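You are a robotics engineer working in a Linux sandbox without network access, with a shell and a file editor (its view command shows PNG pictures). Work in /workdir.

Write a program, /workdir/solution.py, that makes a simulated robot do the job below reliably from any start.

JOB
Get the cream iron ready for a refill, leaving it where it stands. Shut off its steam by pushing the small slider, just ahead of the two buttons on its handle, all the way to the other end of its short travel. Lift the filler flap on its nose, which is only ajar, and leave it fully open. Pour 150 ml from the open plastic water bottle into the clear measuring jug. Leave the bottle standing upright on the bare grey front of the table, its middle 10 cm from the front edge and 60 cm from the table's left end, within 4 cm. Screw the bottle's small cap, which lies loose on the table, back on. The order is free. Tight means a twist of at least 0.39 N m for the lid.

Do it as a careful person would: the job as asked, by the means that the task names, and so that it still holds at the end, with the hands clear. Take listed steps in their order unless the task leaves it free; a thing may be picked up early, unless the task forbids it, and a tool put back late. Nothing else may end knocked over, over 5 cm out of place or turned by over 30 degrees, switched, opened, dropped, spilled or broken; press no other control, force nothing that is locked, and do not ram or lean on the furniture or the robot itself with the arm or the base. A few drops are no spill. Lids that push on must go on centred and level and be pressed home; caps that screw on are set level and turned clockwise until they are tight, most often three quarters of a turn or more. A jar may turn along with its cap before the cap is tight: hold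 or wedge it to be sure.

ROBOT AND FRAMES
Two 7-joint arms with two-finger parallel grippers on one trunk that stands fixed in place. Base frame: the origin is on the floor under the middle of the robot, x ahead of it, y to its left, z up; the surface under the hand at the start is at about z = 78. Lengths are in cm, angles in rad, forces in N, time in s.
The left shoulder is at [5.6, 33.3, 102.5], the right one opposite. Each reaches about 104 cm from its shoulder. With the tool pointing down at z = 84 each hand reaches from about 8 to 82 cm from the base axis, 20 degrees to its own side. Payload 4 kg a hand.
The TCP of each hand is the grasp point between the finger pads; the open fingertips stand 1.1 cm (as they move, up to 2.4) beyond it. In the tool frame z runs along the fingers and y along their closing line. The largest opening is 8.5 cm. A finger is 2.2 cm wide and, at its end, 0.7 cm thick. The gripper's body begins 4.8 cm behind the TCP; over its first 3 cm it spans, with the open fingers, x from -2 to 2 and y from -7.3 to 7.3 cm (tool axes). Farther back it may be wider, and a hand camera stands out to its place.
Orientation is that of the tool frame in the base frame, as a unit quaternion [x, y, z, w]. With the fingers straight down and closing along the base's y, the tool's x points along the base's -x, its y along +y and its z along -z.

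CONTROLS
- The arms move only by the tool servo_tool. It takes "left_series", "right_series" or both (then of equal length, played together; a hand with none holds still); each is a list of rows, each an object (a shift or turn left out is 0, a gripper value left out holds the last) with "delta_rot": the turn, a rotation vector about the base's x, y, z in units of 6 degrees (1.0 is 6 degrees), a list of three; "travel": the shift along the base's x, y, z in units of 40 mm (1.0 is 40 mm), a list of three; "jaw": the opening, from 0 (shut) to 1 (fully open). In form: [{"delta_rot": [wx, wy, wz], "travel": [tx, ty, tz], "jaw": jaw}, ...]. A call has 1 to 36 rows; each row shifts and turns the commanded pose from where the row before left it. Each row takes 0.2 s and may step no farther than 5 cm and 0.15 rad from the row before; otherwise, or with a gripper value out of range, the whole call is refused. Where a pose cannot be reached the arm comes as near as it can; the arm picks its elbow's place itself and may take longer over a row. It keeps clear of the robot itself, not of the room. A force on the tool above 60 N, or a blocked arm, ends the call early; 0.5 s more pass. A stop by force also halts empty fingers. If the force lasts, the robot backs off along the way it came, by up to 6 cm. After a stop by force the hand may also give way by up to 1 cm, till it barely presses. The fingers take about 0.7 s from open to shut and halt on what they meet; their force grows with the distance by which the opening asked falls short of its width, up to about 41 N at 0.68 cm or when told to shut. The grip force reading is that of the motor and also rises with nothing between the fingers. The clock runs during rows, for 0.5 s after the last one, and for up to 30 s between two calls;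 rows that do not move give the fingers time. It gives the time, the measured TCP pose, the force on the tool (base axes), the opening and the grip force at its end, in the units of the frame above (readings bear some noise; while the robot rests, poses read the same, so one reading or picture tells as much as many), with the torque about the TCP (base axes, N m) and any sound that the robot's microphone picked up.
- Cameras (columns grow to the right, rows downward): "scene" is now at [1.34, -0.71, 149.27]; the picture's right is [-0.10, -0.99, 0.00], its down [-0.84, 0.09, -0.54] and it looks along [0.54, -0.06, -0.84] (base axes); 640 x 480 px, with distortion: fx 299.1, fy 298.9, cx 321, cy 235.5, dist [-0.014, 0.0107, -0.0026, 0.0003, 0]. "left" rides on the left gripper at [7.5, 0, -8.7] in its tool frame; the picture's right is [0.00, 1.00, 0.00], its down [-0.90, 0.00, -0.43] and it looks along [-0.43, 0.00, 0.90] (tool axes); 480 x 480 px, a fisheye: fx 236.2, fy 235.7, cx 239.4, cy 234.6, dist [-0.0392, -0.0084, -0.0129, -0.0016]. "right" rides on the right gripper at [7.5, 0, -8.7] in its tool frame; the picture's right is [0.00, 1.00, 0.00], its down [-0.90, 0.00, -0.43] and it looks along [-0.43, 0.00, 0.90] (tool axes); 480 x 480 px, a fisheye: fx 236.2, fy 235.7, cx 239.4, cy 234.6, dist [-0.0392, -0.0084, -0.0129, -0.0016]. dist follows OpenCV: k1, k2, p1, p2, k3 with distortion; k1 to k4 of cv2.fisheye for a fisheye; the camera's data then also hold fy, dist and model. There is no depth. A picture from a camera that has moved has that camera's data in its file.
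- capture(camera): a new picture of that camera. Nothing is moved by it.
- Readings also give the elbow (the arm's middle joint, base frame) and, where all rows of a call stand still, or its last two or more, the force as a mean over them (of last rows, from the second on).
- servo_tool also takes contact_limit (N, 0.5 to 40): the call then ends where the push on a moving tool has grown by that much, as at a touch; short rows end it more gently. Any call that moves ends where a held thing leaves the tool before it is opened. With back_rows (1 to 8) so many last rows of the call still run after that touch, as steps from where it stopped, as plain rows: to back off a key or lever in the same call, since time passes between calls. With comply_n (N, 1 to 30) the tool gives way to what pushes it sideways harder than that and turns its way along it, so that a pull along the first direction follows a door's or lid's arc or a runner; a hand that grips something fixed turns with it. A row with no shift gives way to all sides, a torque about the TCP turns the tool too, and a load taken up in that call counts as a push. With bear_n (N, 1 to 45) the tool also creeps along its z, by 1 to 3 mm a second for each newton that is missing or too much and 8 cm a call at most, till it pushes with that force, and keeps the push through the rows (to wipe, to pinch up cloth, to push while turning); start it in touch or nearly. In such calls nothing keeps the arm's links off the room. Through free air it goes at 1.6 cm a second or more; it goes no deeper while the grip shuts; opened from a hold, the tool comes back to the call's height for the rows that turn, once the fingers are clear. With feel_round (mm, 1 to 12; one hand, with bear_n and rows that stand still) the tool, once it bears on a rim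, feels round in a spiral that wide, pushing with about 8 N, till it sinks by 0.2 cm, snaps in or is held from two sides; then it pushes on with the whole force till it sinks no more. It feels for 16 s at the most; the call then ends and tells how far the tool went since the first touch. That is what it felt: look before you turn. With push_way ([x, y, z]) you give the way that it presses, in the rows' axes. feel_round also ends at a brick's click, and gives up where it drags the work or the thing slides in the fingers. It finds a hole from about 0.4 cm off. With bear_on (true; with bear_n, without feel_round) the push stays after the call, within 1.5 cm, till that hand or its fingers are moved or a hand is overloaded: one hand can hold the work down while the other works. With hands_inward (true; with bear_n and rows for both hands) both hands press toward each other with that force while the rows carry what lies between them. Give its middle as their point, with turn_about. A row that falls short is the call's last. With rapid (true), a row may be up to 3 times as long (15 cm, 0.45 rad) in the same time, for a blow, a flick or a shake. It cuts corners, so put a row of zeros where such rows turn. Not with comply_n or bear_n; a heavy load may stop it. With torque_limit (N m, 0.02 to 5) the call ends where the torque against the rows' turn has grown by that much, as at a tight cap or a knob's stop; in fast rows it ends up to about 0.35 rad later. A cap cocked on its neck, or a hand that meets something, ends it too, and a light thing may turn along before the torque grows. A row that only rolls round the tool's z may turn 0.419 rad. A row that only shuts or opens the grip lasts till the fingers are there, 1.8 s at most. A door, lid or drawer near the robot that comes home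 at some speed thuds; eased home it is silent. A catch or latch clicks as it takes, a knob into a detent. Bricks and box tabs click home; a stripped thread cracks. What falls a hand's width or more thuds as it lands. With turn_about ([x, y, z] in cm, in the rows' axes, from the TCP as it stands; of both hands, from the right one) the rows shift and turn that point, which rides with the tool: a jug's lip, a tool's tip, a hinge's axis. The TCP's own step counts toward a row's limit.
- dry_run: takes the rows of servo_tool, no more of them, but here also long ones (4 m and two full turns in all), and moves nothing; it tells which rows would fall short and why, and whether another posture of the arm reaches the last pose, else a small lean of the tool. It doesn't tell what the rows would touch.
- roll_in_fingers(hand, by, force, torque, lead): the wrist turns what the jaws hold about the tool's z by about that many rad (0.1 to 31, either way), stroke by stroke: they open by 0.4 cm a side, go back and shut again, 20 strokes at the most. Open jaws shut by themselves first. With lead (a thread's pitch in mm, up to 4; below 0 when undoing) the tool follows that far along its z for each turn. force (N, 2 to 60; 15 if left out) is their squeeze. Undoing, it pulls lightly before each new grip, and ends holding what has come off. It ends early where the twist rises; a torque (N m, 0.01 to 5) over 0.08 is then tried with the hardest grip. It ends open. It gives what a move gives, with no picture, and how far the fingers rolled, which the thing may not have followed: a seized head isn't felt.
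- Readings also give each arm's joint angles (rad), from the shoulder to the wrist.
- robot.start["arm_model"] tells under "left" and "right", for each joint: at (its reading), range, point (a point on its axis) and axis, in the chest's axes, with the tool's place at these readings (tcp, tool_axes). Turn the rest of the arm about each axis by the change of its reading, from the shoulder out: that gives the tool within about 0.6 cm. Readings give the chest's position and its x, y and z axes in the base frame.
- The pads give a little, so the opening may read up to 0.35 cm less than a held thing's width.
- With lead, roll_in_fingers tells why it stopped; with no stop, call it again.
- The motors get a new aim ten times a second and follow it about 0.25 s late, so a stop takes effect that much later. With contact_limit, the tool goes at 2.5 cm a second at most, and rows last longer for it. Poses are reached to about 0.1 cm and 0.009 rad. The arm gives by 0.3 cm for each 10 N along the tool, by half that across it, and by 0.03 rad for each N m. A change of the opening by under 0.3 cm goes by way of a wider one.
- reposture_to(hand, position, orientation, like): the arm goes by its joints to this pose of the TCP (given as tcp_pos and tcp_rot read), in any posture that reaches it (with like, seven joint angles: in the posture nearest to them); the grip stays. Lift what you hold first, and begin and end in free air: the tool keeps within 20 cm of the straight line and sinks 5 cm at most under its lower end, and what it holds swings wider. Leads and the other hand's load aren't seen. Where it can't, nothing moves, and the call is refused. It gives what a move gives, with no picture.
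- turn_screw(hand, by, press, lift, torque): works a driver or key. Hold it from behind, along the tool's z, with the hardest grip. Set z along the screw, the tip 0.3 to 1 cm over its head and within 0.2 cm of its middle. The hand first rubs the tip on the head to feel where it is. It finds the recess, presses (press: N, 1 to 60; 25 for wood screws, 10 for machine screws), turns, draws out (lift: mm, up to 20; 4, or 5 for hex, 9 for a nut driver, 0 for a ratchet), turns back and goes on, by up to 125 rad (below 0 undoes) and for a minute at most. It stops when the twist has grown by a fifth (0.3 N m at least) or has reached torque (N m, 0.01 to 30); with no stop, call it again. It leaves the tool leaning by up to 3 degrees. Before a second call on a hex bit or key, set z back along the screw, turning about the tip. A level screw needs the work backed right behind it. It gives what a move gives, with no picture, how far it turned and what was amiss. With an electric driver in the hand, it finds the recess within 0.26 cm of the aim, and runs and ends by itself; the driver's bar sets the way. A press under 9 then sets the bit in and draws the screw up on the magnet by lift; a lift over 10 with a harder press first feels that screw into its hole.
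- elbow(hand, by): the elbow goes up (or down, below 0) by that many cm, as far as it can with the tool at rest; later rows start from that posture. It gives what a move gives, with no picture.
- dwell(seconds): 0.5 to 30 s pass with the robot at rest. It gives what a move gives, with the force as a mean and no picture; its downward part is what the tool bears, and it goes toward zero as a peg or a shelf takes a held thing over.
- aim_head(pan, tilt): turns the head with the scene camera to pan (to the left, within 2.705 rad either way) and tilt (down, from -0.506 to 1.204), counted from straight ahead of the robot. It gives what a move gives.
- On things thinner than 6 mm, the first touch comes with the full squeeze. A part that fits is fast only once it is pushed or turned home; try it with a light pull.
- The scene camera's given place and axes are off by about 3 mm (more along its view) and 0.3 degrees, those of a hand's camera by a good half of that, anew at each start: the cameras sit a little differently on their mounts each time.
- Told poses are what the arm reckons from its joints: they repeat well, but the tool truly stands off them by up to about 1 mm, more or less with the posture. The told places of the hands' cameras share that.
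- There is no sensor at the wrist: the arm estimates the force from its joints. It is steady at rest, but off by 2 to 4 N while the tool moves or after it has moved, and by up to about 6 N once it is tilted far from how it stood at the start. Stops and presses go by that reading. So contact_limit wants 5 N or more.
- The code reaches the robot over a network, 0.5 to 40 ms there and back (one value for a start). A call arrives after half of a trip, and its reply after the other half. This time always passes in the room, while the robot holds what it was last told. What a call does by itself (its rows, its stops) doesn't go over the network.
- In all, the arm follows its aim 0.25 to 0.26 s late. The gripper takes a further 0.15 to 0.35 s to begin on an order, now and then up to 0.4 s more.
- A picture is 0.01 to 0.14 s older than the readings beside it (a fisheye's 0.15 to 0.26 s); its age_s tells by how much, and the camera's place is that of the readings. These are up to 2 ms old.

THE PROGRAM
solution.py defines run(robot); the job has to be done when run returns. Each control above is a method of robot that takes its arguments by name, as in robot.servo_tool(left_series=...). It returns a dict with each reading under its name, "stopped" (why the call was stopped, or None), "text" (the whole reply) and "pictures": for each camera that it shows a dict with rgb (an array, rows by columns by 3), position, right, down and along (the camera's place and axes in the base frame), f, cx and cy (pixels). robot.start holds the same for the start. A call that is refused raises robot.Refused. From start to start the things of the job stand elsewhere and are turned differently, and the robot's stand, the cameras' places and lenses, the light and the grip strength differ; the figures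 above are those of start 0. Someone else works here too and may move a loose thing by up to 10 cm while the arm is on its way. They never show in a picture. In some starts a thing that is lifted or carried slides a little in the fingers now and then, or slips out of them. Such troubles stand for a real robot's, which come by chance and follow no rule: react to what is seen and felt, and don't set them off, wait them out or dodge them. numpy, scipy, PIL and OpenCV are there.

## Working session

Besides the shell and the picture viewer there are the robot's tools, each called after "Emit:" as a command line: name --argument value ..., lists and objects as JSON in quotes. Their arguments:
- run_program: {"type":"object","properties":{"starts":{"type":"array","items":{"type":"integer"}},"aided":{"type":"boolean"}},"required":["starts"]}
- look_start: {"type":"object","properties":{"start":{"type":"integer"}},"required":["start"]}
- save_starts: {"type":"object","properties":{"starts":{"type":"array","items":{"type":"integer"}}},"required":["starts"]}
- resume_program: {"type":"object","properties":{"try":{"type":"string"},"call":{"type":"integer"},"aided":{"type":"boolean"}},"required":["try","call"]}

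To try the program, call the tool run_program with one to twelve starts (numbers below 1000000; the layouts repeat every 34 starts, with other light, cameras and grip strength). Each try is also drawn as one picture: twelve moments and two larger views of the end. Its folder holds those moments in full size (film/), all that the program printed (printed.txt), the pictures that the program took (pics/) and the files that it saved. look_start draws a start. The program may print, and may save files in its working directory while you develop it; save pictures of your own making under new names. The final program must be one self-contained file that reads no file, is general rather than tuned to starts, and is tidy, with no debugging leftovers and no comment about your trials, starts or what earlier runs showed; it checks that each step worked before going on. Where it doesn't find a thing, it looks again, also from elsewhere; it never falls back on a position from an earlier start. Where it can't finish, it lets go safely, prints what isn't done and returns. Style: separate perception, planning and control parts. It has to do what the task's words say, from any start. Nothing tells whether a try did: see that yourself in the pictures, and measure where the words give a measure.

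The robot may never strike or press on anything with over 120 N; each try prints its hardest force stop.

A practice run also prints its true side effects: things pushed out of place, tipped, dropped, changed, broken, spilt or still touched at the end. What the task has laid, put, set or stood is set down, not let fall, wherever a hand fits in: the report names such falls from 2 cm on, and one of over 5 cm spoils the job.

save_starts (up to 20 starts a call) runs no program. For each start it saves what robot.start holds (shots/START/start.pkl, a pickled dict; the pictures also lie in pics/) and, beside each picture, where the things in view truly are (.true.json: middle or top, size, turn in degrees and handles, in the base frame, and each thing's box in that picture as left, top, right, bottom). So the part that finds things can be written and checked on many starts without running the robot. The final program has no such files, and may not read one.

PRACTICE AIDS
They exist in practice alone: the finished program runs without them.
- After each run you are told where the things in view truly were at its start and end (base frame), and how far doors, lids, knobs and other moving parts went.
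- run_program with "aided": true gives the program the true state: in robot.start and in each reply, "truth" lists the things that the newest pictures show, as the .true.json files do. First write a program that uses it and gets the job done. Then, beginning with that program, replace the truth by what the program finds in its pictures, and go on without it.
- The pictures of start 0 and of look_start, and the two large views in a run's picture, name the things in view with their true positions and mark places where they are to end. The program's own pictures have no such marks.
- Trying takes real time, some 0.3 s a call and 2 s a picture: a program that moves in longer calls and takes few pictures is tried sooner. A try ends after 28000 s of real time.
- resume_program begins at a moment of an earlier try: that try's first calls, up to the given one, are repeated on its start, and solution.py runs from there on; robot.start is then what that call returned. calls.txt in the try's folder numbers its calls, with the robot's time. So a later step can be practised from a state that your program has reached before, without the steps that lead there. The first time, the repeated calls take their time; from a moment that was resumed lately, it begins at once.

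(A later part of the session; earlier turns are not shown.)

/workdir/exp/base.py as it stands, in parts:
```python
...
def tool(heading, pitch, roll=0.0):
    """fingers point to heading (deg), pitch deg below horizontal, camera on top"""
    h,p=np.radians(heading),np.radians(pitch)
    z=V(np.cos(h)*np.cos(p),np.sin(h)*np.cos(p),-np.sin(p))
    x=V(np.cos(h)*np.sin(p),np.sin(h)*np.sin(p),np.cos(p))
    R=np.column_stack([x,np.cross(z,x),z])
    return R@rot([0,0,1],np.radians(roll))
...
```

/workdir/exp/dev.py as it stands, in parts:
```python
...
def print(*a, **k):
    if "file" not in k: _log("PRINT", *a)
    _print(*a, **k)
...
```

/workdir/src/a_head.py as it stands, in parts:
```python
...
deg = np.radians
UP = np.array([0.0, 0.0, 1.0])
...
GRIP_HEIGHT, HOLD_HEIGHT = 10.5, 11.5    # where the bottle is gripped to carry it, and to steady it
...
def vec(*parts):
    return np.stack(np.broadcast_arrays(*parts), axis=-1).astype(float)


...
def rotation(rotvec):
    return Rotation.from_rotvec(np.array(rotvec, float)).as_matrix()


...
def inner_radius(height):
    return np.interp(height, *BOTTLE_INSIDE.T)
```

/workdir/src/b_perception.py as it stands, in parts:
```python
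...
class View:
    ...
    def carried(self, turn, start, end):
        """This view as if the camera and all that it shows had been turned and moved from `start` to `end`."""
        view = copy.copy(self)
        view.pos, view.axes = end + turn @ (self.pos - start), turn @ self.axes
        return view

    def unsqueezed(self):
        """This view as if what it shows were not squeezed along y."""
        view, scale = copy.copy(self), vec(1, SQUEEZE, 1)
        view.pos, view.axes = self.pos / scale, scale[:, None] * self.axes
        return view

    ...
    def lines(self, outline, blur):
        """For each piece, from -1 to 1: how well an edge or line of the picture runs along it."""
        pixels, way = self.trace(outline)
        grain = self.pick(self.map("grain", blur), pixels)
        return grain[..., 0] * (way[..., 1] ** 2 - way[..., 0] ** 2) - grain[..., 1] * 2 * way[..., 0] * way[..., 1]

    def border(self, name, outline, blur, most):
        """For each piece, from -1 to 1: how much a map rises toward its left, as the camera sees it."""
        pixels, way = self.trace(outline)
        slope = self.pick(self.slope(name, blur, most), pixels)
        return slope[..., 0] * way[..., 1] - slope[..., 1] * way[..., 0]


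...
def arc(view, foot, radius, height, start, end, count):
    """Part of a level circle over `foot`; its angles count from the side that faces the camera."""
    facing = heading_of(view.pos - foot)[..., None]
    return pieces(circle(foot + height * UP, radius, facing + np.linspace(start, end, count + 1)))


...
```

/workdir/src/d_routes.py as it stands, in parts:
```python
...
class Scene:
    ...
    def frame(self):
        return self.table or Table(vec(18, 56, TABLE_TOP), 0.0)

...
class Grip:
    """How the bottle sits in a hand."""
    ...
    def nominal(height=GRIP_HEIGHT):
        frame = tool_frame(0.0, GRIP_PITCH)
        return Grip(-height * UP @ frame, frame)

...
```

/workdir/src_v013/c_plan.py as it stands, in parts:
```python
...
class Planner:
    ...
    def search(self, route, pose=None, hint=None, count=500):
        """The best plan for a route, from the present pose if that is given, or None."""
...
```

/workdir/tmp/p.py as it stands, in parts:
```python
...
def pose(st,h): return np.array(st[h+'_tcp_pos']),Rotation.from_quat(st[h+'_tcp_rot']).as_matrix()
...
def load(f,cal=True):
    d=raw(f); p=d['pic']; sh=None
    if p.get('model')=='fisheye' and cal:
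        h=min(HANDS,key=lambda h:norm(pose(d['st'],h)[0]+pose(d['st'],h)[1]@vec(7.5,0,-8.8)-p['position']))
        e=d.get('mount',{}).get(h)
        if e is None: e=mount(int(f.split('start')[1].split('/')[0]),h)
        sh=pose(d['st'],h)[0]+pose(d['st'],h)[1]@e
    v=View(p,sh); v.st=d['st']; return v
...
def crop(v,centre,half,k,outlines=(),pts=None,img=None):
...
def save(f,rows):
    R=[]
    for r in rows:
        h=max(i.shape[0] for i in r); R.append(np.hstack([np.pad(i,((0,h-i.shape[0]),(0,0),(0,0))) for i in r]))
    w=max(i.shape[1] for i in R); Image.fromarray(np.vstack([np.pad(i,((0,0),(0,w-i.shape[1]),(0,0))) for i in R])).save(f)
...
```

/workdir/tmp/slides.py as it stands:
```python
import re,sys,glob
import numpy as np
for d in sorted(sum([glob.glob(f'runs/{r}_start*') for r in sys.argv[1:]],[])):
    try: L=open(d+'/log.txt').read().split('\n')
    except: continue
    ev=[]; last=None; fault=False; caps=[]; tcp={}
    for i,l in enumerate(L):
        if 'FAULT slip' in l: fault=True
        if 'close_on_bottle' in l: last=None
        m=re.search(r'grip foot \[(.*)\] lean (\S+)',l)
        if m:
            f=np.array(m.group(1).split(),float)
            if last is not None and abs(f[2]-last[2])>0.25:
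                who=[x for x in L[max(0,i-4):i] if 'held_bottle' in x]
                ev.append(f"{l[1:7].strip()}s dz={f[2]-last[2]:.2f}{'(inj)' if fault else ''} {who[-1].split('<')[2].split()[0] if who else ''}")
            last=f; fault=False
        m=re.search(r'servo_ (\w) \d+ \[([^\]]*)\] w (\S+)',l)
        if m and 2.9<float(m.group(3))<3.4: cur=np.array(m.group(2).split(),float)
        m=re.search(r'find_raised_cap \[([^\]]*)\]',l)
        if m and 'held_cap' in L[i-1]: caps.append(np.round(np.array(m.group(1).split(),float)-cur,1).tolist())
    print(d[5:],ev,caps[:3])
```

```bash
cd /workdir; for d in runs/018_start*; do echo -n "${d:5}: "; grep -E "\] (TIP|VOLUME|HOLD|AFTER)" $d/log.txt | sed -E 's/^\[[^]]*\] //; s/keeps /k/; s/VOLUME /V/; s/amount /a/; s/bias /b/; s/way /w/; s/hold /h/' | tr '\n' '|'; echo; done; python3 tmp/slides.py 018; grep -n -E "grip foot|TIP|VOLUME|HOLD|AFTER|find_level|servo" runs/018_start137/log.txt | cut -c1-170 | head -70
```

```text
018_start136: V416.6|TIP 84.53 k257.4 w1.5 a126.0 b-3.0|HOLD 84.42 k260.1 h4.56|AFTER 84.42 k260.1|V291.8|TIP 85.09 k244.6 w1.5 a25.1 b-1.8|HOLD 85.49 k235.4 h1.74|AFTER 85.49 k235.4|V269.3|
018_start137: V418.8|TIP 84.48 k258.6 w-1.52 a126.0 b-2.0|HOLD 84.44 k259.5 h4.18|AFTER 84.44 k259.5|V335.2|TIP 86.93 k202.3 w-1.52 a59.1 b43.1|HOLD 86.67 k208.2 h5.87|AFTER 86.67 k208.2|V237.6|
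018_start138: V417.5|TIP 84.56 k256.8 w1.53 a126.0 b-1.6|HOLD 84.55 k257.1 h4.05|AFTER 84.55 k257.1|V300.1|TIP 85.53 k234.6 w1.53 a32.1 b7.5|HOLD 85.56 k233.9 h3.78|AFTER 85.56 k233.9|V267.2|
018_start139: V418.3|TIP 84.52 k257.6 w1.53 a126.0 b-1.5|HOLD 84.39 k260.7 h4.65|AFTER 84.39 k260.7|V297.6|TIP 85.33 k239.1 w1.53 a29.3 b4.0|HOLD 85.34 k239.0 h3.95|AFTER 85.34 k239.0|V273.0|TIP 85.05 k245.5 w1.53 a4.7 b10.1|HOLD 85.0 k246.7 h5.05|AFTER 85.0 k246.7|V273.6|TIP 85.79 k228.7 w1.53 a5.3 b26.3|HOLD 85.58 k233.4 h8.0|AFTER 85.58 k233.4|V265.3|
018_start140: V418.3|TIP 84.46 k259.0 w-1.5 a126.0 b-2.9|HOLD 84.08 k267.7 h6.25|AFTER 84.08 k267.7|V298.5|TIP 85.31 k239.5 w-1.5 a30.2 b3.5|HOLD 84.9 k249.0 h8.0|AFTER 84.9 k249.0|V273.9|TIP 85.02 k246.2 w-1.5 a5.6 b8.4|HOLD 84.84 k250.3 h8.0|AFTER 84.69 k253.8|V274.2|TIP 85.69 k230.8 w-1.5 a5.9 b23.6|HOLD 85.5 k235.3 h8.0|AFTER 85.52 k234.7|V258.2|
018_start141: V418.3|TIP 84.51 k258.0 w-1.52 a126.0 b-1.9|HOLD 84.38 k260.9 h4.62|AFTER 84.38 k260.9|V293.3|TIP 85.06 k245.3 w-1.52 a25.0 b-0.8|HOLD 85.2 k242.2 h3.03|AFTER 85.12 k244.0|V268.7|
018_start143: V417.7|TIP 84.55 k257.0 w1.53 a126.0 b-1.5|HOLD 84.35 k261.7 h5.07|AFTER 84.35 k261.7|V290.9|TIP 84.99 k246.9 w1.53 a23.1 b-2.4|HOLD 85.05 k245.6 h3.52|AFTER 85.02 k246.4|V268.1|
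018_start144: V417.7|TIP 84.51 k258.0 w1.51 a126.0 b-2.5|HOLD 84.79 k251.6 h2.93|AFTER 84.79 k251.6|V301.0|TIP 85.14 k243.5 w1.54 a32.6 b-1.0|HOLD 84.83 k250.6 h7.29|AFTER 84.83 k250.6|V270.5|
018_start145: V417.2|TIP 84.53 k257.6 w1.51 a126.0 b-2.6|HOLD 84.48 k258.7 h4.23|AFTER 84.48 k258.7|V301.3|TIP 85.56 k233.9 w1.51 a33.3 b8.0|HOLD 85.78 k228.8 h2.68|AFTER 85.76 k229.3|V266.5|
018_start146: V417.5|TIP 84.62 k255.5 w1.57 a126.0 b-0.2|HOLD 84.33 k262.0 h5.59|AFTER 84.33 k262.0|V294.2|TIP 85.28 k240.4 w1.57 a26.8 b2.7|HOLD 85.22 k241.7 h4.47|AFTER 85.22 k241.7|V267.2|
018_start147: V418.3|TIP 84.51 k258.0 w-1.52 a126.0 b-2.0|HOLD 84.29 k263.1 h5.15|AFTER 84.29 k263.1|V296.7|TIP 85.26 k240.8 w-1.52 a28.4 b2.6|HOLD 85.29 k240.1 h3.76|AFTER 85.29 k240.1|V269.9|
018_start148: V417.2|TIP 84.58 k256.4 w1.54 a126.0 b-1.4|HOLD 84.32 k262.4 h5.42|AFTER 84.32 k262.4|V298.5|TIP 85.48 k235.6 w1.54 a31.1 b6.3|HOLD 85.5 k235.1 h3.85|AFTER 85.5 k235.1|V268.7|
018_start136 [] [[0.2, 0.1, -2.3], [0.0, 0.0, -2.4], [-0.0, 0.0, -2.4]]
018_start137 [] [[0.0, -0.0, -2.3], [0.1, -0.1, -2.3], [-0.1, -0.1, -2.5]]
018_start138 [] [[0.1, 0.1, -2.7], [0.0, 0.0, -2.3], [0.1, 0.1, -2.3]]
018_start139 ['49.7s dz=-2.07 check_grip', '147.5s dz=-2.32(inj) check_grip', '171.0s dz=-0.30 check_grip'] [[0.1, 0.0, -2.7], [0.1, 0.0, -2.6]]
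018_start140 [] [[0.1, 0.1, -2.3], [0.0, 0.0, -2.4], [0.0, 0.1, -2.2]]
018_start141 [] [[0.1, -0.2, -2.4], [0.0, -0.0, -2.4], [-0.0, -0.1, -2.2]]
018_start143 [] [[0.1, 0.1, -2.3], [0.1, 0.1, -2.3]]
018_start144 [] [[0.0, -0.0, -2.4], [0.0, -0.0, -2.3]]
018_start145 ['62.9s dz=-0.54 check_grip'] [[0.2, 0.0, -2.2], [0.1, 0.0, -2.3], [0.0, 0.0, -2.3]]
018_start146 [] [[0.0, 0.3, -2.2], [0.0, 0.2, -2.2]]
018_start147 [] [[0.1, 0.0, -2.6], [0.1, -0.1, -2.2]]
018_start148 [] [[-0.0, 0.1, -2.4], [-0.1, 0.0, -2.2]]
57:[  38.0    89] servo_ l 12 [34.48  6.31 89.97] w 8.53 F [-3.5  0.1  4.9] q [-0.1  1.1 -0.3  1.7  2.4 -1.5 -0.5] 
60:[  42.0    98] servo_ l 12 [27.36 -2.23 88.52] w 8.53 F [-2.7  0.4  2.6] q [ 0.   1.1 -0.4  1.9  2.2 -1.3 -0.4] 
63:[  45.0   105] servo_ l 1 [27.33 -2.18 88.54] w 6.01 F [-2.9  0.1  2.5] q [ 0.   1.1 -0.4  1.9  2.2 -1.3 -0.3] 
66:[  46.0   110]    grip foot [ -0.01   0.04 -10.49] lean -0.78
67:[  47.6   114] servo_ l 5 [27.29 -2.29 90.93] w 6.01 F [-4.  -0.9 -4.2] q [ 0.   1.  -0.4  1.9  2.2 -1.3 -0.4] 
70:[  48.6   119]    grip foot [ -0.03   0.05 -10.5 ] lean -0.66
71:[  49.7   121] servo_ l 2 [27.31 -2.19 91.04] w 6.01 F [-3.8 -1.8 -4.5] q [ 0.   1.  -0.4  1.9  2.2 -1.3 -0.4] 
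74:[  51.2   127]    grip foot [  0.05   0.07 -10.49] lean -1.01
75:[  51.2   127]    find_level 13.960 score 1.36/0.55 
78:[  52.9   131]    grip foot [  0.05   0.07 -10.49] lean -1.01
79:[  52.9   131]    find_level 13.960 score 1.34/0.55 
80:[  52.9   131] VOLUME 418.8
100:[  59.3   154] servo_ l 14 [ 35.31 -10.13  91.  ] w 6.01 F [-4.2 -1.2 -2.3] q [ 0.1  1.1 -0.5  2.3  1.  -1.1  0.4] 
103:[  60.3   159]    grip foot [  0.13   0.06 -10.48] lean -1.24
109:[  64.0   173] servo_ l 14 [ 44.42 -16.66  91.03] w 6.01 F [-5.7  0.5 -1.9] q [ 0.6  1.2 -0.8  2.2 -0.3 -1.7  0.7] 
112:[  65.0   178]    grip foot [  0.07   0.04 -10.49] lean -0.88
118:[  65.0   184] TIP 84.48 keeps 258.6 way -1.52 amount 126.0 bias -2.0
119:[  70.0   205] servo_ l 20 [ 42.25 -19.6   95.43] w 6.01 F [-4.  -0.2 -2.9] q [ 1.   1.  -0.5  2.  -0.8 -1.6  1.6] 
122:[  71.0   216]    grip foot [ -0.56  -0.03 -10.44] lean 1.73
128:[  72.7   243] servo_ l 4 [ 42.46 -19.69  95.56] w 6.01 F [-5.3 -0.9 -2.5] q [ 0.9  1.  -0.5  2.1 -0.7 -1.6  1.6] 
129:[  76.4   348] servo_ l 16 [ 42.64 -19.31  96.74] w 6.01 F [-5.2 -1.1 -1.1] q [ 1.   0.9 -0.4  2.1 -0.7 -1.6  1.9] 
130:[  76.4   348] HOLD 84.44 keeps 259.5 hold 4.18
131:[  81.1   556] AFTER 84.44 keeps 259.5
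132:[  82.8   602] servo_ l 6 [ 42.48 -19.67  95.52] w 5.96 F [-4.7 -1.9  0.4] q [ 1.   1.  -0.5  2.1 -0.7 -1.6  1.6] 
133:[  89.0   619] servo_ l 20 [ 44.49 -16.6   91.03] w 5.96 F [-4.2 -0.9 -0.6] q [ 0.6  1.2 -0.8  2.2 -0.3 -1.8  0.7] 
136:[  90.5   627]    grip foot [ -0.04   0.   -10.51] lean -1.19
137:[  90.5   627]    find_level 10.060 score 1.31/0.55 
138:[  91.7   629] servo_ l 2 [ 44.88 -16.93  91.06] w 5.96 F [-4.4 -1.6 -1.9] q [ 0.6  1.2 -0.8  2.2 -0.3 -1.7  0.7] 
141:[  93.2   636]    grip foot [ -0.04   0.   -10.52] lean -1.33
142:[  93.2   636]    find_level 11.200 score 1.37/0.55 
145:[  94.9   643]    grip foot [  0.02   0.   -10.52] lean -1.56
146:[  94.9   643]    find_level 11.180 score 1.35/0.55 
147:[  94.9   643] VOLUME 335.2
148:[  94.9   643] TIP 86.93 keeps 202.3 way -1.52 amount 59.1 bias 43.1
149:[  99.6   654] servo_ l 20 [ 42.49 -19.74  95.56] w 5.96 F [-4.3 -0.9 -1.9] q [ 1.   1.  -0.5  2.  -0.8 -1.6  1.7] 
152:[ 100.6   660]    grip foot [ -0.53  -0.06 -10.48] lean 0.82
158:[ 102.3   672] servo_ l 4 [ 42.6  -19.81  95.65] w 5.96 F [-5.7 -0.6 -2. ] q [ 0.9  1.  -0.5  2.  -0.7 -1.6  1.6] 
159:[ 106.6   723] servo_ l 19 [ 42.83 -19.49  96.81] w 5.96 F [-4.7 -1.5 -2.4] q [ 1.   0.9 -0.4  2.  -0.8 -1.6  1.9] 
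160:[ 106.6   723] HOLD 86.67 keeps 208.2 hold 5.87
161:[ 113.0   894] AFTER 86.67 keeps 208.2
162:[ 114.9   936] servo_ l 7 [ 42.6  -19.7   95.68] w 5.96 F [-4.2  0.  -2.6] q [ 0.9  1.  -0.5  2.  -0.7 -1.6  1.6] 
163:[ 121.0   954] servo_ l 20 [ 45.02 -17.01  90.87] w 5.92 F [-6.   0.4 -2.7] q [ 0.6  1.2 -0.8  2.2 -0.3 -1.7  0.7] 
164:[ 121.9   958] servo_ l 2 [ 44.96 -16.97  91.  ] w 5.92 F [-5.   0.  -2.1] q [ 0.6  1.2 -0.8  2.2 -0.3 -1.7  0.7] 
167:[ 123.4   964]    grip foot [ -0.07  -0.01 -10.55] lean -1.74
168:[ 123.4   964]    find_level 8.020 score 1.37/0.55 
169:[ 124.5   971] servo_ l 2 [ 45.46 -17.35  91.13] w 5.88 F [-4.3 -0.9 -1.9] q [ 0.6  1.2 -0.8  2.1 -0.3 -1.6  0.7] 
172:[ 126.1   981]    grip foot [  0.06   0.01 -10.58] lean -2.88
173:[ 126.1   981]    find_level 8.020 score 1.41/0.55 
174:[ 126.1   981] VOLUME 237.6
183:[ 128.3   989] servo_ l 2 [ 45.62 -17.44  91.02] w 5.88 F [-4.1 -0.7 -1.3] q [ 0.5  1.2 -0.8  2.1 -0.3 -1.6  0.7] 
186:[ 129.3   997]    grip foot [  0.08   0.01 -10.58] lean -2.87
187:[ 132.4  1006] servo_ l 12 [43.67 -3.74 91.03] w 5.88 F [-4.  -0.4 -0.5] q [-0.2  1.1 -0.6  2.3  1.  -1.   0.4] 
190:[ 133.4  1012]    grip foot [  0.12   0.02 -10.57] lean -3.11
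191:[ 136.5  1024] servo_ l 12 [31.71  3.78 91.07] w 5.88 F [-4.   0.5 -0.2] q [-0.3  1.  -0.5  2.1  2.1 -1.  -0.3] 
194:[ 137.5  1031]    grip foot [  0.08   0.02 -10.57] lean -3.0
195:[ 139.1  1036] servo_ l 4 [31.75  3.74 89.26] w 5.88 F [-3.9 -0.4  1. ] q [-0.3  1.1 -0.5  2.1  2.1 -1.  -0.3] 
196:[ 140.2  1039] servo_ l 3 [31.77  3.81 88.69] w 5.88 F [-4.   0.4  0.5] q [-0.3  1.1 -0.5  2.1  2.1 -1.  -0.3] 
197:[ 141.5  1042] servo_ l 4 [31.73  3.76 88.62] w 5.88 F [-4.   0.3  2.6] q [-0.3  1.1 -0.5  2.1  2.1 -1.  -0.3] stopped in row 4 (left hand): the force on the tool cha
198:[ 142.6  1044] servo_ l 1 [31.73  3.76 88.62] w 8.53 F [-3.8  0.3  2.5] q [-0.3  1.1 -0.5  2.1  2.1 -1.  -0.3] 
199:[ 145.7  1050] servo_ l 13 [36.07 14.35 90.1 ] w 8.53 F [-4.5  0.3  2.4] q [-0.5  1.1 -0.4  1.9  2.4 -1.3 -0.4] 
202:[ 149.7  1059] servo_ l 12 [ 36.77  16.13 110.04] w 8.53 F [-4.1 -1.7  3. ] q [-0.6  0.6 -0.5  1.8  2.3 -1.7 -0.7] 
239:[ 175.1  1111] servo_ l 10 [33.92 26.98 86.97] w 8.53 F [-1.   1.5  1.8] q [-0.7  0.6 -1.2  2.2  0.7  0.8 -1. ] 
242:[ 177.4  1118] servo_ l 1 [33.93 26.99 87.01] w 5.0 F [-0.8  1.6  1.5] q [-0.7  0.6 -1.2  2.2  0.7  0.8 -1. ] 
243:[ 178.8  1119] servo_ l 4 [34.04 26.94 83.39] w 5.0 F [-3.4  1.5 -0.3] q [-0.6  0.6 -1.1  2.3  0.8  0.7 -1.1] 
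246:[ 181.5  1124] servo_ l 6 [34.02 26.99 80.38] w 5.0 F [-3.3  0.3  0.8] q [-0.5  0.7 -1.   2.3  1.   0.6 -1.2] 
247:[ 183.3  1127] servo_ l 1 [34.03 26.97 80.41] w 3.15 F [-3.   0.5  0.4] q [-0.5  0.7 -1.   2.3  1.   0.6 -1.2] 
248:[ 184.7  1130] servo_ l 4 [34.03 26.92 81.99] w 3.15 F [-3.7  0.5 -1.3] q [-0.5  0.6 -1.   2.3  0.9  0.7 -1.2] 
251:[ 187.0  1138] servo_ l 4 [34.01 27.05 87.06] w 3.15 F [-3.3  0.5 -0.3] q [-0.7  0.5 -1.2  2.2  0.7  0.8 -1. ] 
252:[ 190.3  1144] servo_ l 14 [ 33.    14.24 107.14] w 3.13 F [-2.6  0.6  0.5] q [-0.5  0.3 -1.5  1.7  0.3  1.4 -0.9] 
253:[ 192.2  1149] servo_ l 7 [ 32.11   4.43 107.08] w 3.13 F [-2.8  0.8  2. ] q [-0.   0.4 -1.3  1.5  0.4  1.5 -1.2] 
```

```bash
cd /workdir; grep -n -B16 -A3 "While pouring" runs/018_start139/log.txt | grep -v "leg \[" | cut -c1-200; grep -n -o "B(\[[^)]*)" runs/018_start139/log.txt | head -4; grep -n -E "slider|find_nose" runs/018_start139/log.txt | cut -c1-200; grep -A22 "PLAN .*slider_stage" runs/018_start141/log.txt | grep -E "servo|find_nose|slider_t" | cut -c1-220 | tail -14
```

```text
47-[  45.3    86] servo_ l 1 [45.36 -2.68 88.52] w 5.92 F [-0.4 -1.1 -0.4] q [-0.2  1.1 -0.5  2.1  1.4 -1.   0.1] 
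48-[  46.3    90] p009_left held_bottle<_held2<check_grip<g B([45.2, -2.9, 88.7], 0, '')
49-[  46.3    90]    find_ring [-0.14 -0.01 20.17] score 0.64/0.3 
50-[  46.3    90]    grip foot [  0.23  -0.01 -10.28] lean -1.06
51-[  48.7    95] servo_ l 5 [45.35 -2.87 90.71] w 5.83 F [-1.8 -0.2 -4.8] q [-0.2  1.  -0.5  2.1  1.4 -1.   0. ] 
52-[  49.7   100] p010_left held_bottle<_held2<check_grip<g B([45.2, -2.8, 88.7], 0, '')
53-[  49.7   100]    find_ring [-0.6   0.1  18.03] score 0.56/0.3 
54-[  49.7   100]    grip foot [  1.13   0.1  -12.35] lean -4.96
55-[  51.0   103] servo_ l 3 [45.55 -3.71 91.09] w 5.83 F [-2.2 -0.3 -2.7] q [-0.2  1.  -0.5  2.1  1.4 -0.9 -0. ] 
56-[  52.1   107] servo_ l 3 [45.55 -3.75 90.81] w 5.83 F [-1.1  0.1  0. ] q [-0.2  1.  -0.5  2.1  1.4 -0.9 -0. ] 
57-[  53.4   109] servo_ l 2 [45.55 -3.74 90.81] w 5.83 F [-0.1 -1.  -2. ] q [-0.2  1.  -0.5  2.1  1.4 -0.9 -0. ] stopped in row 2 (left hand): the force on the tool changed by as much as was asked; t
58-[  54.8   113] servo_ l 2 [45.55 -3.74 90.81] w 5.83 F [ 0.1 -1.5 -1.7] q [-0.2  1.  -0.5  2.1  1.4 -0.9 -0. ] stopped in row 2 (left hand): the force on the tool changed by as much as was asked; t
59-[  56.1   115] servo_ l 1 [45.55 -3.74 90.81] w 8.53 F [ 0.  -0.8  0.8] q [-0.2  1.  -0.5  2.1  1.4 -0.9 -0. ] 
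60-[  57.4   119] servo_ l 4 [45.62 -3.82 88.42] w 8.53 F [-0.9 -0.9  1.5] q [-0.2  1.1 -0.5  2.1  1.4 -1.   0.1] 
61-[  58.4   122] p011_left close_on_bottle<g<mend_grip<measure_water B([45.2, -2.8, 88.6], 0, '')
62-[  58.4   122]    find_ring [45.33 -2.6  98.2 ] score 0.48/0.3 
63:[  58.4   122] PRINT While pouring the water: the bottle is not where it was.
64-[  58.4   123] PLAN left ['withdraw_stage'] 500 0.7s (1, {'back': 10.73, 'x': 0.06, 'y': -0.05, 'height': 110.0})
1:B([45.0, -2.8, 88.6], 0, '')
48:B([45.2, -2.9, 88.7], 0, '')
52:B([45.2, -2.8, 88.7], 0, '')
61:B([45.2, -2.8, 88.6], 0, '')
11:[  17.4    31] p004_left vantages<survey<g steam slider=0.8
404:[ 372.8  1757] PLAN left ['slider_stage'] 500 0.4s (5, {'pitch': 0.93})
410:[ 372.8  1757] PLAN right ['slider_stage'] 500 0.4s (4, {'pitch': 0.94})
419:[ 378.9  1776]    find_nose Iron([75.22  2.05 91.52],25.8) score 0.92/0.6 
422:[ 382.0  1786]    find_nose Iron([75.16  2.02 91.58],25.6) score 0.95/0.6 
423:[ 382.0  1786]    slider_travel -0.080 score 0.60/0.35 
431:[ 396.0  1844] p081_right look_at_nose<shut_steam<g steam slider=0.09 filler flap=19.7
432:[ 396.0  1844]    find_nose Iron([75.25  2.13 91.55],25.6) score 0.95/0.6 
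433:[ 396.0  1844]    slider_travel 0.620 score 0.63/0.35 
441:[ 410.6  1913] p082_right look_at_nose<shut_steam<g steam slider=0.02 filler flap=19.5
442:[ 410.6  1914]    find_nose Iron([75.54  2.23 91.55],25.3) score 0.92/0.6 
443:[ 410.6  1914]    slider_travel 0.740 score 0.53/0.35 
[ 294.7  1300]    find_nose Iron([80.15  2.26 91.53],25.3) score 0.88/0.6 
[ 296.7  1303] servo_ r 6 [77.35  0.9  99.72] w 8.52 F [0.4 1.6 0.6] q [ 0.4  0.8 -0.1  1.   0.1  0.7 -0.1] 
[ 297.7  1307]    find_nose Iron([80.12  2.14 91.58],25.7) score 0.92/0.6 
[ 297.7  1307]    slider_travel -0.100 score 0.63/0.35 
[ 299.5  1310] servo_ r 1 [77.34  0.9  99.73] w 0.0 F [-0.2  1.3  0.1] q [ 0.4  0.8 -0.1  1.   0.1  0.7 -0.1] 
[ 301.0  1314] servo_ r 5 [78.93  1.53 96.85] w 0.0 F [-0.4  1.3 -1.2] q [ 0.4  0.9 -0.1  1.   0.1  0.7 -0.1] 
[ 302.9  1317] servo_ r 7 [78.98  1.59 94.8 ] w 0.0 F [-1.6  0.3  1. ] q [ 0.4  0.9 -0.1  1.   0.1  0.6 -0.1] 
[ 305.4  1332] servo_ r 10 [80.59  2.37 94.37] w 0.0 F [-1.8  0.2  1.7] q [ 0.4  0.9 -0.1  0.9  0.1  0.7 -0.1] 
[ 307.5  1337] servo_ r 8 [80.13  2.07 97.24] w 0.0 F [-0.8  0.9 -2.9] q [ 0.4  0.9 -0.1  0.9  0.1  0.7 -0.1] 
[ 309.0  1341] servo_ r 5 [77.28  0.82 99.79] w 0.0 F [-0.3  0.7 -1. ] q [ 0.4  0.8 -0.1  1.   0.1  0.7 -0.1] 
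[ 310.5  1343] servo_ r 1 [77.28  0.83 99.81] w 8.52 F [ 0.2  1.1 -1.3] q [ 0.4  0.8 -0.1  1.   0.1  0.7 -0.1] 
[ 311.5  1346]    find_nose Iron([80.19  2.22 91.58],25.8) score 0.91/0.6 
```

```bash
cd /workdir; cat > tmp/lv.py <<'EOF'
exec(open('/workdir/tmp/p.py').read())
import re
def level_cases(runs):
    for d in sorted(sum([glob.glob(f'/workdir/runs/{r}') for r in runs],[])):
        L=open(d+'/log.txt').read().split('\n')
        for i,l in enumerate(L):
            m=re.search(r'find_level (\S+) score (\S+)/',l)
            if m and 'grip foot' in L[i-1]:
                g=re.search(r'grip foot \[(.*)\] lean (\S+)',L[i-1]); p=re.search(r'\] (p\d+_(left|right))',L[i-3])
                if not p: continue
                yield d,p.group(1),p.group(2),np.array(g.group(1).split(),float),float(g.group(2)),float(m.group(1)),float(m.group(2))
def level_view(d,name,hand,gfoot,lean):
    v=load(f'{d}/{name}.pkl'); tcp,tool=pose(v.st,hand); frame=Grip.nominal().frame; grip=GRIP_HEIGHT*UP
    v=v.carried(frame@tool.T,tcp,grip); foot=gfoot+grip
    return v.carried(rotation(vec(0,-deg(lean),0)),foot,np.zeros(3)).unsqueezed()
EOF
cat > tmp/lv1.py <<'EOF'
exec(open('/workdir/tmp/lv.py').read())
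ims=[]
for d,name,hand,gf,lean,lev,sc in list(level_cases(['018_start137']))[1:6]+list(level_cases(['018_start138']))[2:3]:
    v=level_view(d,name,hand,gf,lean); print(name,lev,sc,lean,v.pos)
    o=[arc(v,lev*UP,3.13,0.0,np.pi-1.3,np.pi+1.3,10)]
    ims.append(crop(v,vec(0,0,11.5),100,2.1,o))
Image.fromarray(np.vstack([np.hstack(ims[:3]),np.hstack(ims[3:6])])).save('/workdir/tmp/lv1.png')
EOF
OMP_NUM_THREADS=1 python3 tmp/lv1.py
```

```text
p012_left 13.96 1.34 -1.01 [-7.67  0.05 19.41]
p028_left 10.06 1.31 -1.19 [-7.52  0.13 19.45]
p029_left 11.2 1.37 -1.33 [-7.47  0.13 19.48]
p030_left 11.18 1.35 -1.56 [-7.45  0.13 19.51]
p035_left 8.02 1.37 -1.74 [-7.3   0.14 19.56]
p028_left 10.06 1.3 -0.07 [-7.67  0.17 19.18]
```

View /workdir/tmp/lv1.png

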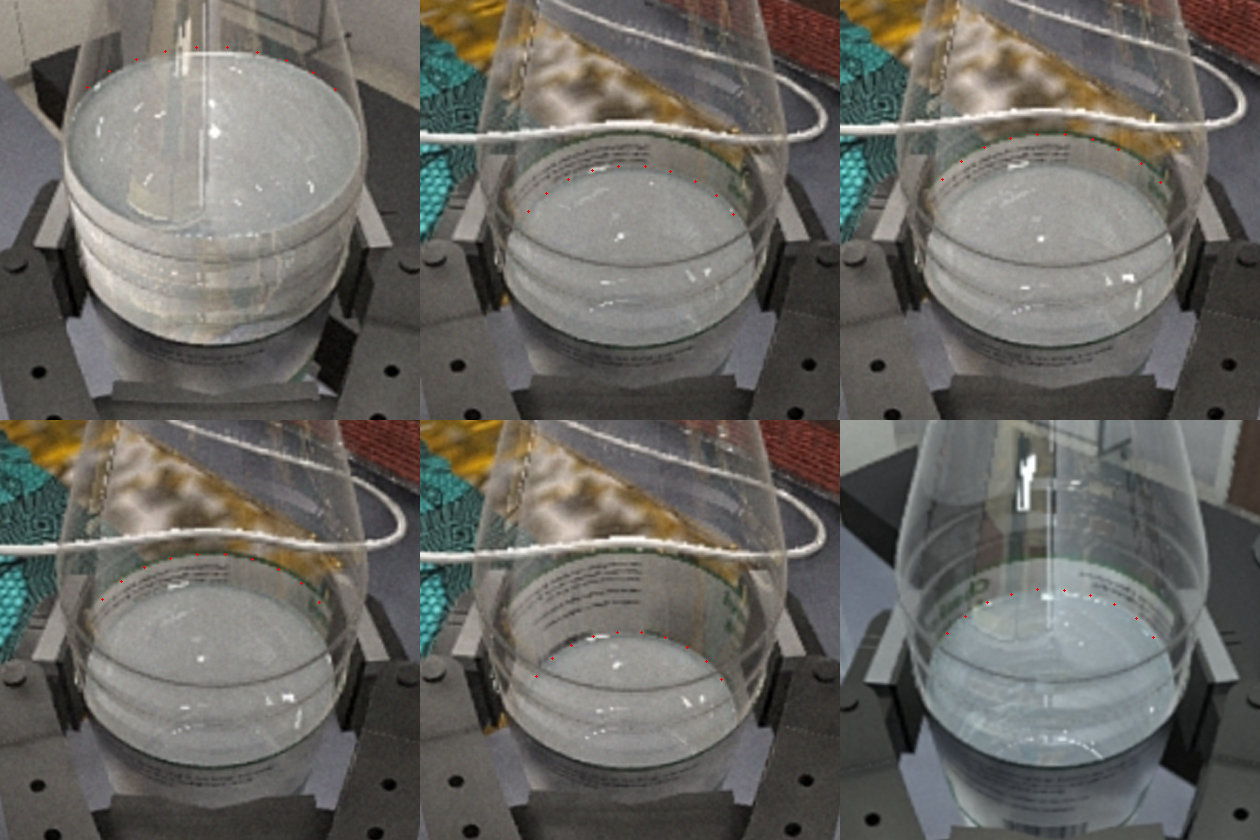

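```bash
cd /workdir; cat > tmp/lv2.py <<'EOF'
exec(open('/workdir/tmp/lv.py').read())
lv=np.arange(5,17,0.02); out=[]
for d,name,hand,gf,lean,lev,sc in level_cases(['012_start*','013_start*','017_start*','018_start*']):
    try: v=level_view(d,name,hand,gf,lean)
    except Exception as e: continue
    levels=lv[:,None]; middles,radii=levels*UP,inner_radius(levels)[...,None]
    far=arc(v,middles,radii,0.0,np.pi-1.3,np.pi+1.3,40); near=arc(v,middles,radii,0.0,-1.2,1.2,30)
    c=[v.lines(far,1.2).mean(1),-v.border('yellow',far,1.2,0.04).mean(1),v.lines(near,1.2).mean(1),-v.border('yellow',near,1.2,0.04).mean(1),v.border('bright',far,1.2,0.1).mean(1)]
    out.append((d[-12:]+name,lev,np.array(c)))
pickle.dump((lv,out),open('/workdir/tmp/lv2.pkl','wb')); print(len(out))
EOF
OMP_NUM_THREADS=1 python3 tmp/lv2.py; cat > tmp/lv3.py <<'EOF'
import pickle,numpy as np
lv,out=pickle.load(open('/workdir/tmp/lv2.pkl','rb'))
rows=[]
for n,lev,c in out:
    if '137' in n and 11<lev<11.4: lev=10.06
    far=c[0]+c[1]; near=c[2]+c[3]; s=np.where(lv>11.38,(far+near)/2,far)
    t=s[np.abs(lv-lev)<0.12].max(); lo=lv<lev-0.35; hi=lv>lev+0.35
    rows.append((n,lev,t,s[lo].max(),lv[lo][s[lo].argmax()],s[hi].max(),lv[hi][s[hi].argmax()]))
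for name,sel in (('high',[r for r in rows if r[1]>12]),('low',[r for r in rows if r[1]<=12])):
    print(name,len(sel))
    for k,t in ((2,'true'),(3,'lower'),(5,'higher')):
        x=sorted(sel,key=lambda r:r[k]*(1 if k==2 else -1))[:5]
        print(' ',t,[(r[0][-14:],r[1],round(float(r[2]),2),round(float(r[k]),2),round(float(r[k+1]),1)) for r in x])
EOF
python3 tmp/lv3.py
```

```text
305
high 99
  true [('art17p012_left', 13.82, 0.84, 0.84, 0.3), ('art99p016_left', 13.88, 0.93, 0.93, 0.5), ('art99p017_left', 13.92, 0.98, 0.98, 0.5), ('art93p011_left', 13.94, 1.0, 1.0, 0.4), ('art17p011_left', 12.96, 1.02, 1.02, 0.7)]
  lower [('art17p011_left', 12.96, 1.02, 0.75, 12.6), ('tart6p011_left', 13.7, 1.16, 0.69, 13.3), ('tart6p012_left', 13.68, 1.27, 0.64, 13.3), ('art21p011_left', 13.9, 1.43, 0.59, 12.8), ('rt146p012_left', 13.92, 1.17, 0.58, 12.9)]
  higher [('rt136p012_left', 13.88, 1.38, 0.67, 16.9), ('rt136p011_left', 13.88, 1.38, 0.67, 16.9), ('tart6p012_left', 13.68, 1.27, 0.64, 14.0), ('tart6p011_left', 13.7, 1.16, 0.64, 14.1), ('rt101p012_left', 13.9, 1.28, 0.63, 16.5)]
low 206
  true [('art90p041_left', 8.84, 1.11, 1.11, 0.6), ('art26p029_left', 9.84, 1.13, 1.13, 0.3), ('art13p029_left', 9.74, 1.14, 1.14, 0.5), ('art13p028_left', 9.74, 1.14, 1.14, 0.4), ('art26p028_left', 9.84, 1.16, 1.16, 0.3)]
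  lower [('tart6p029_left', 8.22, 1.55, 0.94, 7.9), ('art17p036_left', 9.04, 1.6, 0.94, 8.7), ('art17p035_left', 9.04, 1.53, 0.94, 8.7), ('tart6p028_left', 8.2, 1.5, 0.87, 7.8), ('art20p035_left', 8.92, 1.58, 0.83, 8.6)]
  higher [('rt137p029_left', 10.06, 1.26, 1.37, 11.2), ('rt137p030_left', 10.06, 1.24, 1.35, 11.2), ('rt137p036_left', 8.02, 1.4, 1.3, 11.2), ('rt137p035_left', 8.02, 1.37, 1.27, 11.2), ('rt137p028_left', 10.06, 1.31, 1.2, 11.2)]
```

```bash
cd /workdir && ls && cat mk.sh && wc -l src/*.py && cat tmp/ed.py && cat src/a_head.py
```

```text
exp
mk.sh
pics
runs
shots
solution.py
src
src_v010
src_v012
src_v013
start0
tmp
#!/bin/bash
# mk.sh [extra files...] : builds solution.py
cd /workdir; cat src/*.py "$@" > solution.py; python3 -m pyflakes solution.py 2>/dev/null; python3 -c "compile(open('solution.py').read(),'solution.py','exec')"; wc -l solution.py
  107 src/a_head.py
  507 src/b_perception.py
  278 src/c_plan.py
  302 src/d_routes.py
  103 src/e_control.py
  633 src/f_job.py
 1930 total
def sub(f,a,b,n=1):
    s=open(f).read(); assert s.count(a)>=1,(f,a); assert n!=1 or s.count(a)==1,(f,a,s.count(a)); open(f,'w').write(s.replace(a,b))
def between(f,a,b,new):
    s=open(f).read(); i=s.index(a); j=s.index(b,i) if b else len(s); open(f,'w').write(s[:i]+new+s[j:])
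A,B,C,D,E_,F=('/workdir/src/'+n for n in ('a_head.py','b_perception.py','c_plan.py','d_routes.py','e_control.py','f_job.py'))
"""Gets the iron ready for a refill: pours the water, stands and caps the bottle,
shuts the steam slider and opens the filler flap.

Lengths are in cm and angles in rad, in the robot's base frame unless noted.
The parts are: geometry helpers, perception, planning, control, and the job itself.
"""
import copy
from contextlib import suppress
from dataclasses import dataclass, replace

import cv2
import numpy as np
from scipy.spatial.transform import Rotation

deg = np.radians
UP = np.array([0.0, 0.0, 1.0])
ROUND = np.linspace(0, 2 * np.pi, 32, endpoint=False)
HANDS = ("left", "right")
OTHER = {"left": "right", "right": "left"}

# What the job asks for.
POUR_VOLUME = 150.0
GOAL_FROM_FRONT, GOAL_FROM_LEFT = 10.0, 60.0
TIGHT = 0.39

# The things' measures. Heights count from a thing's foot.
TABLE_TOP, TABLE_LENGTH, TABLE_DEPTH = 78.0, 130.0, 89.0
BOTTLE_RADIUS, BOTTLE_HEIGHT, LABEL = 3.2, 21.3, (6.1, 11.08)
BOTTLE_INSIDE = np.array([(0.3, 3.13), (13.0, 3.13), (14.0, 2.95), (16.0, 2.28), (18.5, 1.2), (19.0, 1.08), (21.3, 1.08)])
RING_RADIUS, RING_HEIGHT, RING_WIDTH = 1.57, 19.95, 0.39    # the yellow ring on the bottle's neck
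GRIP_HEIGHT, HOLD_HEIGHT = 10.5, 11.5    # where the bottle is gripped to carry it, and to steady it
MOST_SLIDE = 1.2                         # a bottle that slides farther in the fingers is gripped anew
SQUEEZE = 0.935                          # the share of its width that the gripped bottle keeps
CAP_RADIUS, CAP_TOP_RADIUS, CAP_HEIGHT = 1.6, 1.5, 1.3
THREAD_PITCH = 2.7                       # in mm
JUG_BASE, JUG_RIM = (4.9, 0.5), (6.0, 14.5)  # radius and height


class StepFailed(Exception):
    """A step could not be done, or its check came out wrong."""


class CallRefused(StepFailed):
    """The robot would not make a move."""


# ======================================================================================
# Geometry helpers (all of them take stacks of values as well as single ones)
# ======================================================================================

def vec(*parts):
    return np.stack(np.broadcast_arrays(*parts), axis=-1).astype(float)


def norm(v):
    return np.linalg.norm(v, axis=-1)


def unit(v):
    return v / np.maximum(norm(v), 1e-9)[..., None]


def scaled(amount, v):
    return np.asarray(amount, float)[..., None] * v


def flat(v):
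    return v * np.array([1.0, 1.0, 0.0])


def bearing(angle):
    return vec(np.cos(angle), np.sin(angle), 0.0)


def heading_of(v):
    return np.arctan2(v[..., 1], v[..., 0])


def wrap(angle):
    return (angle + np.pi) % (2 * np.pi) - np.pi


def rotation(rotvec):
    return Rotation.from_rotvec(np.array(rotvec, float)).as_matrix()


def turn_between(start, end):
    return Rotation.from_matrix(end @ np.swapaxes(start, -1, -2)).as_rotvec()


def apply(rot, v):
    return (rot @ np.asarray(v, float)[..., None])[..., 0]


def tool_frame(heading, pitch, roll=0.0):
    """Fingers toward `heading`, `pitch` below level; at roll 0 the camera is on top."""
    along = scaled(np.cos(pitch), bearing(heading)) - scaled(np.sin(pitch), UP)
    top = scaled(np.sin(pitch), bearing(heading)) + scaled(np.cos(pitch), UP)
    return np.stack([top, np.cross(along, top), along], axis=-1) @ rotation(scaled(roll, UP))


def circle(centre, radius, angles):
    return np.asarray(centre)[..., None, :] + radius * bearing(angles)


def inner_radius(height):
    return np.interp(height, *BOTTLE_INSIDE.T)
```

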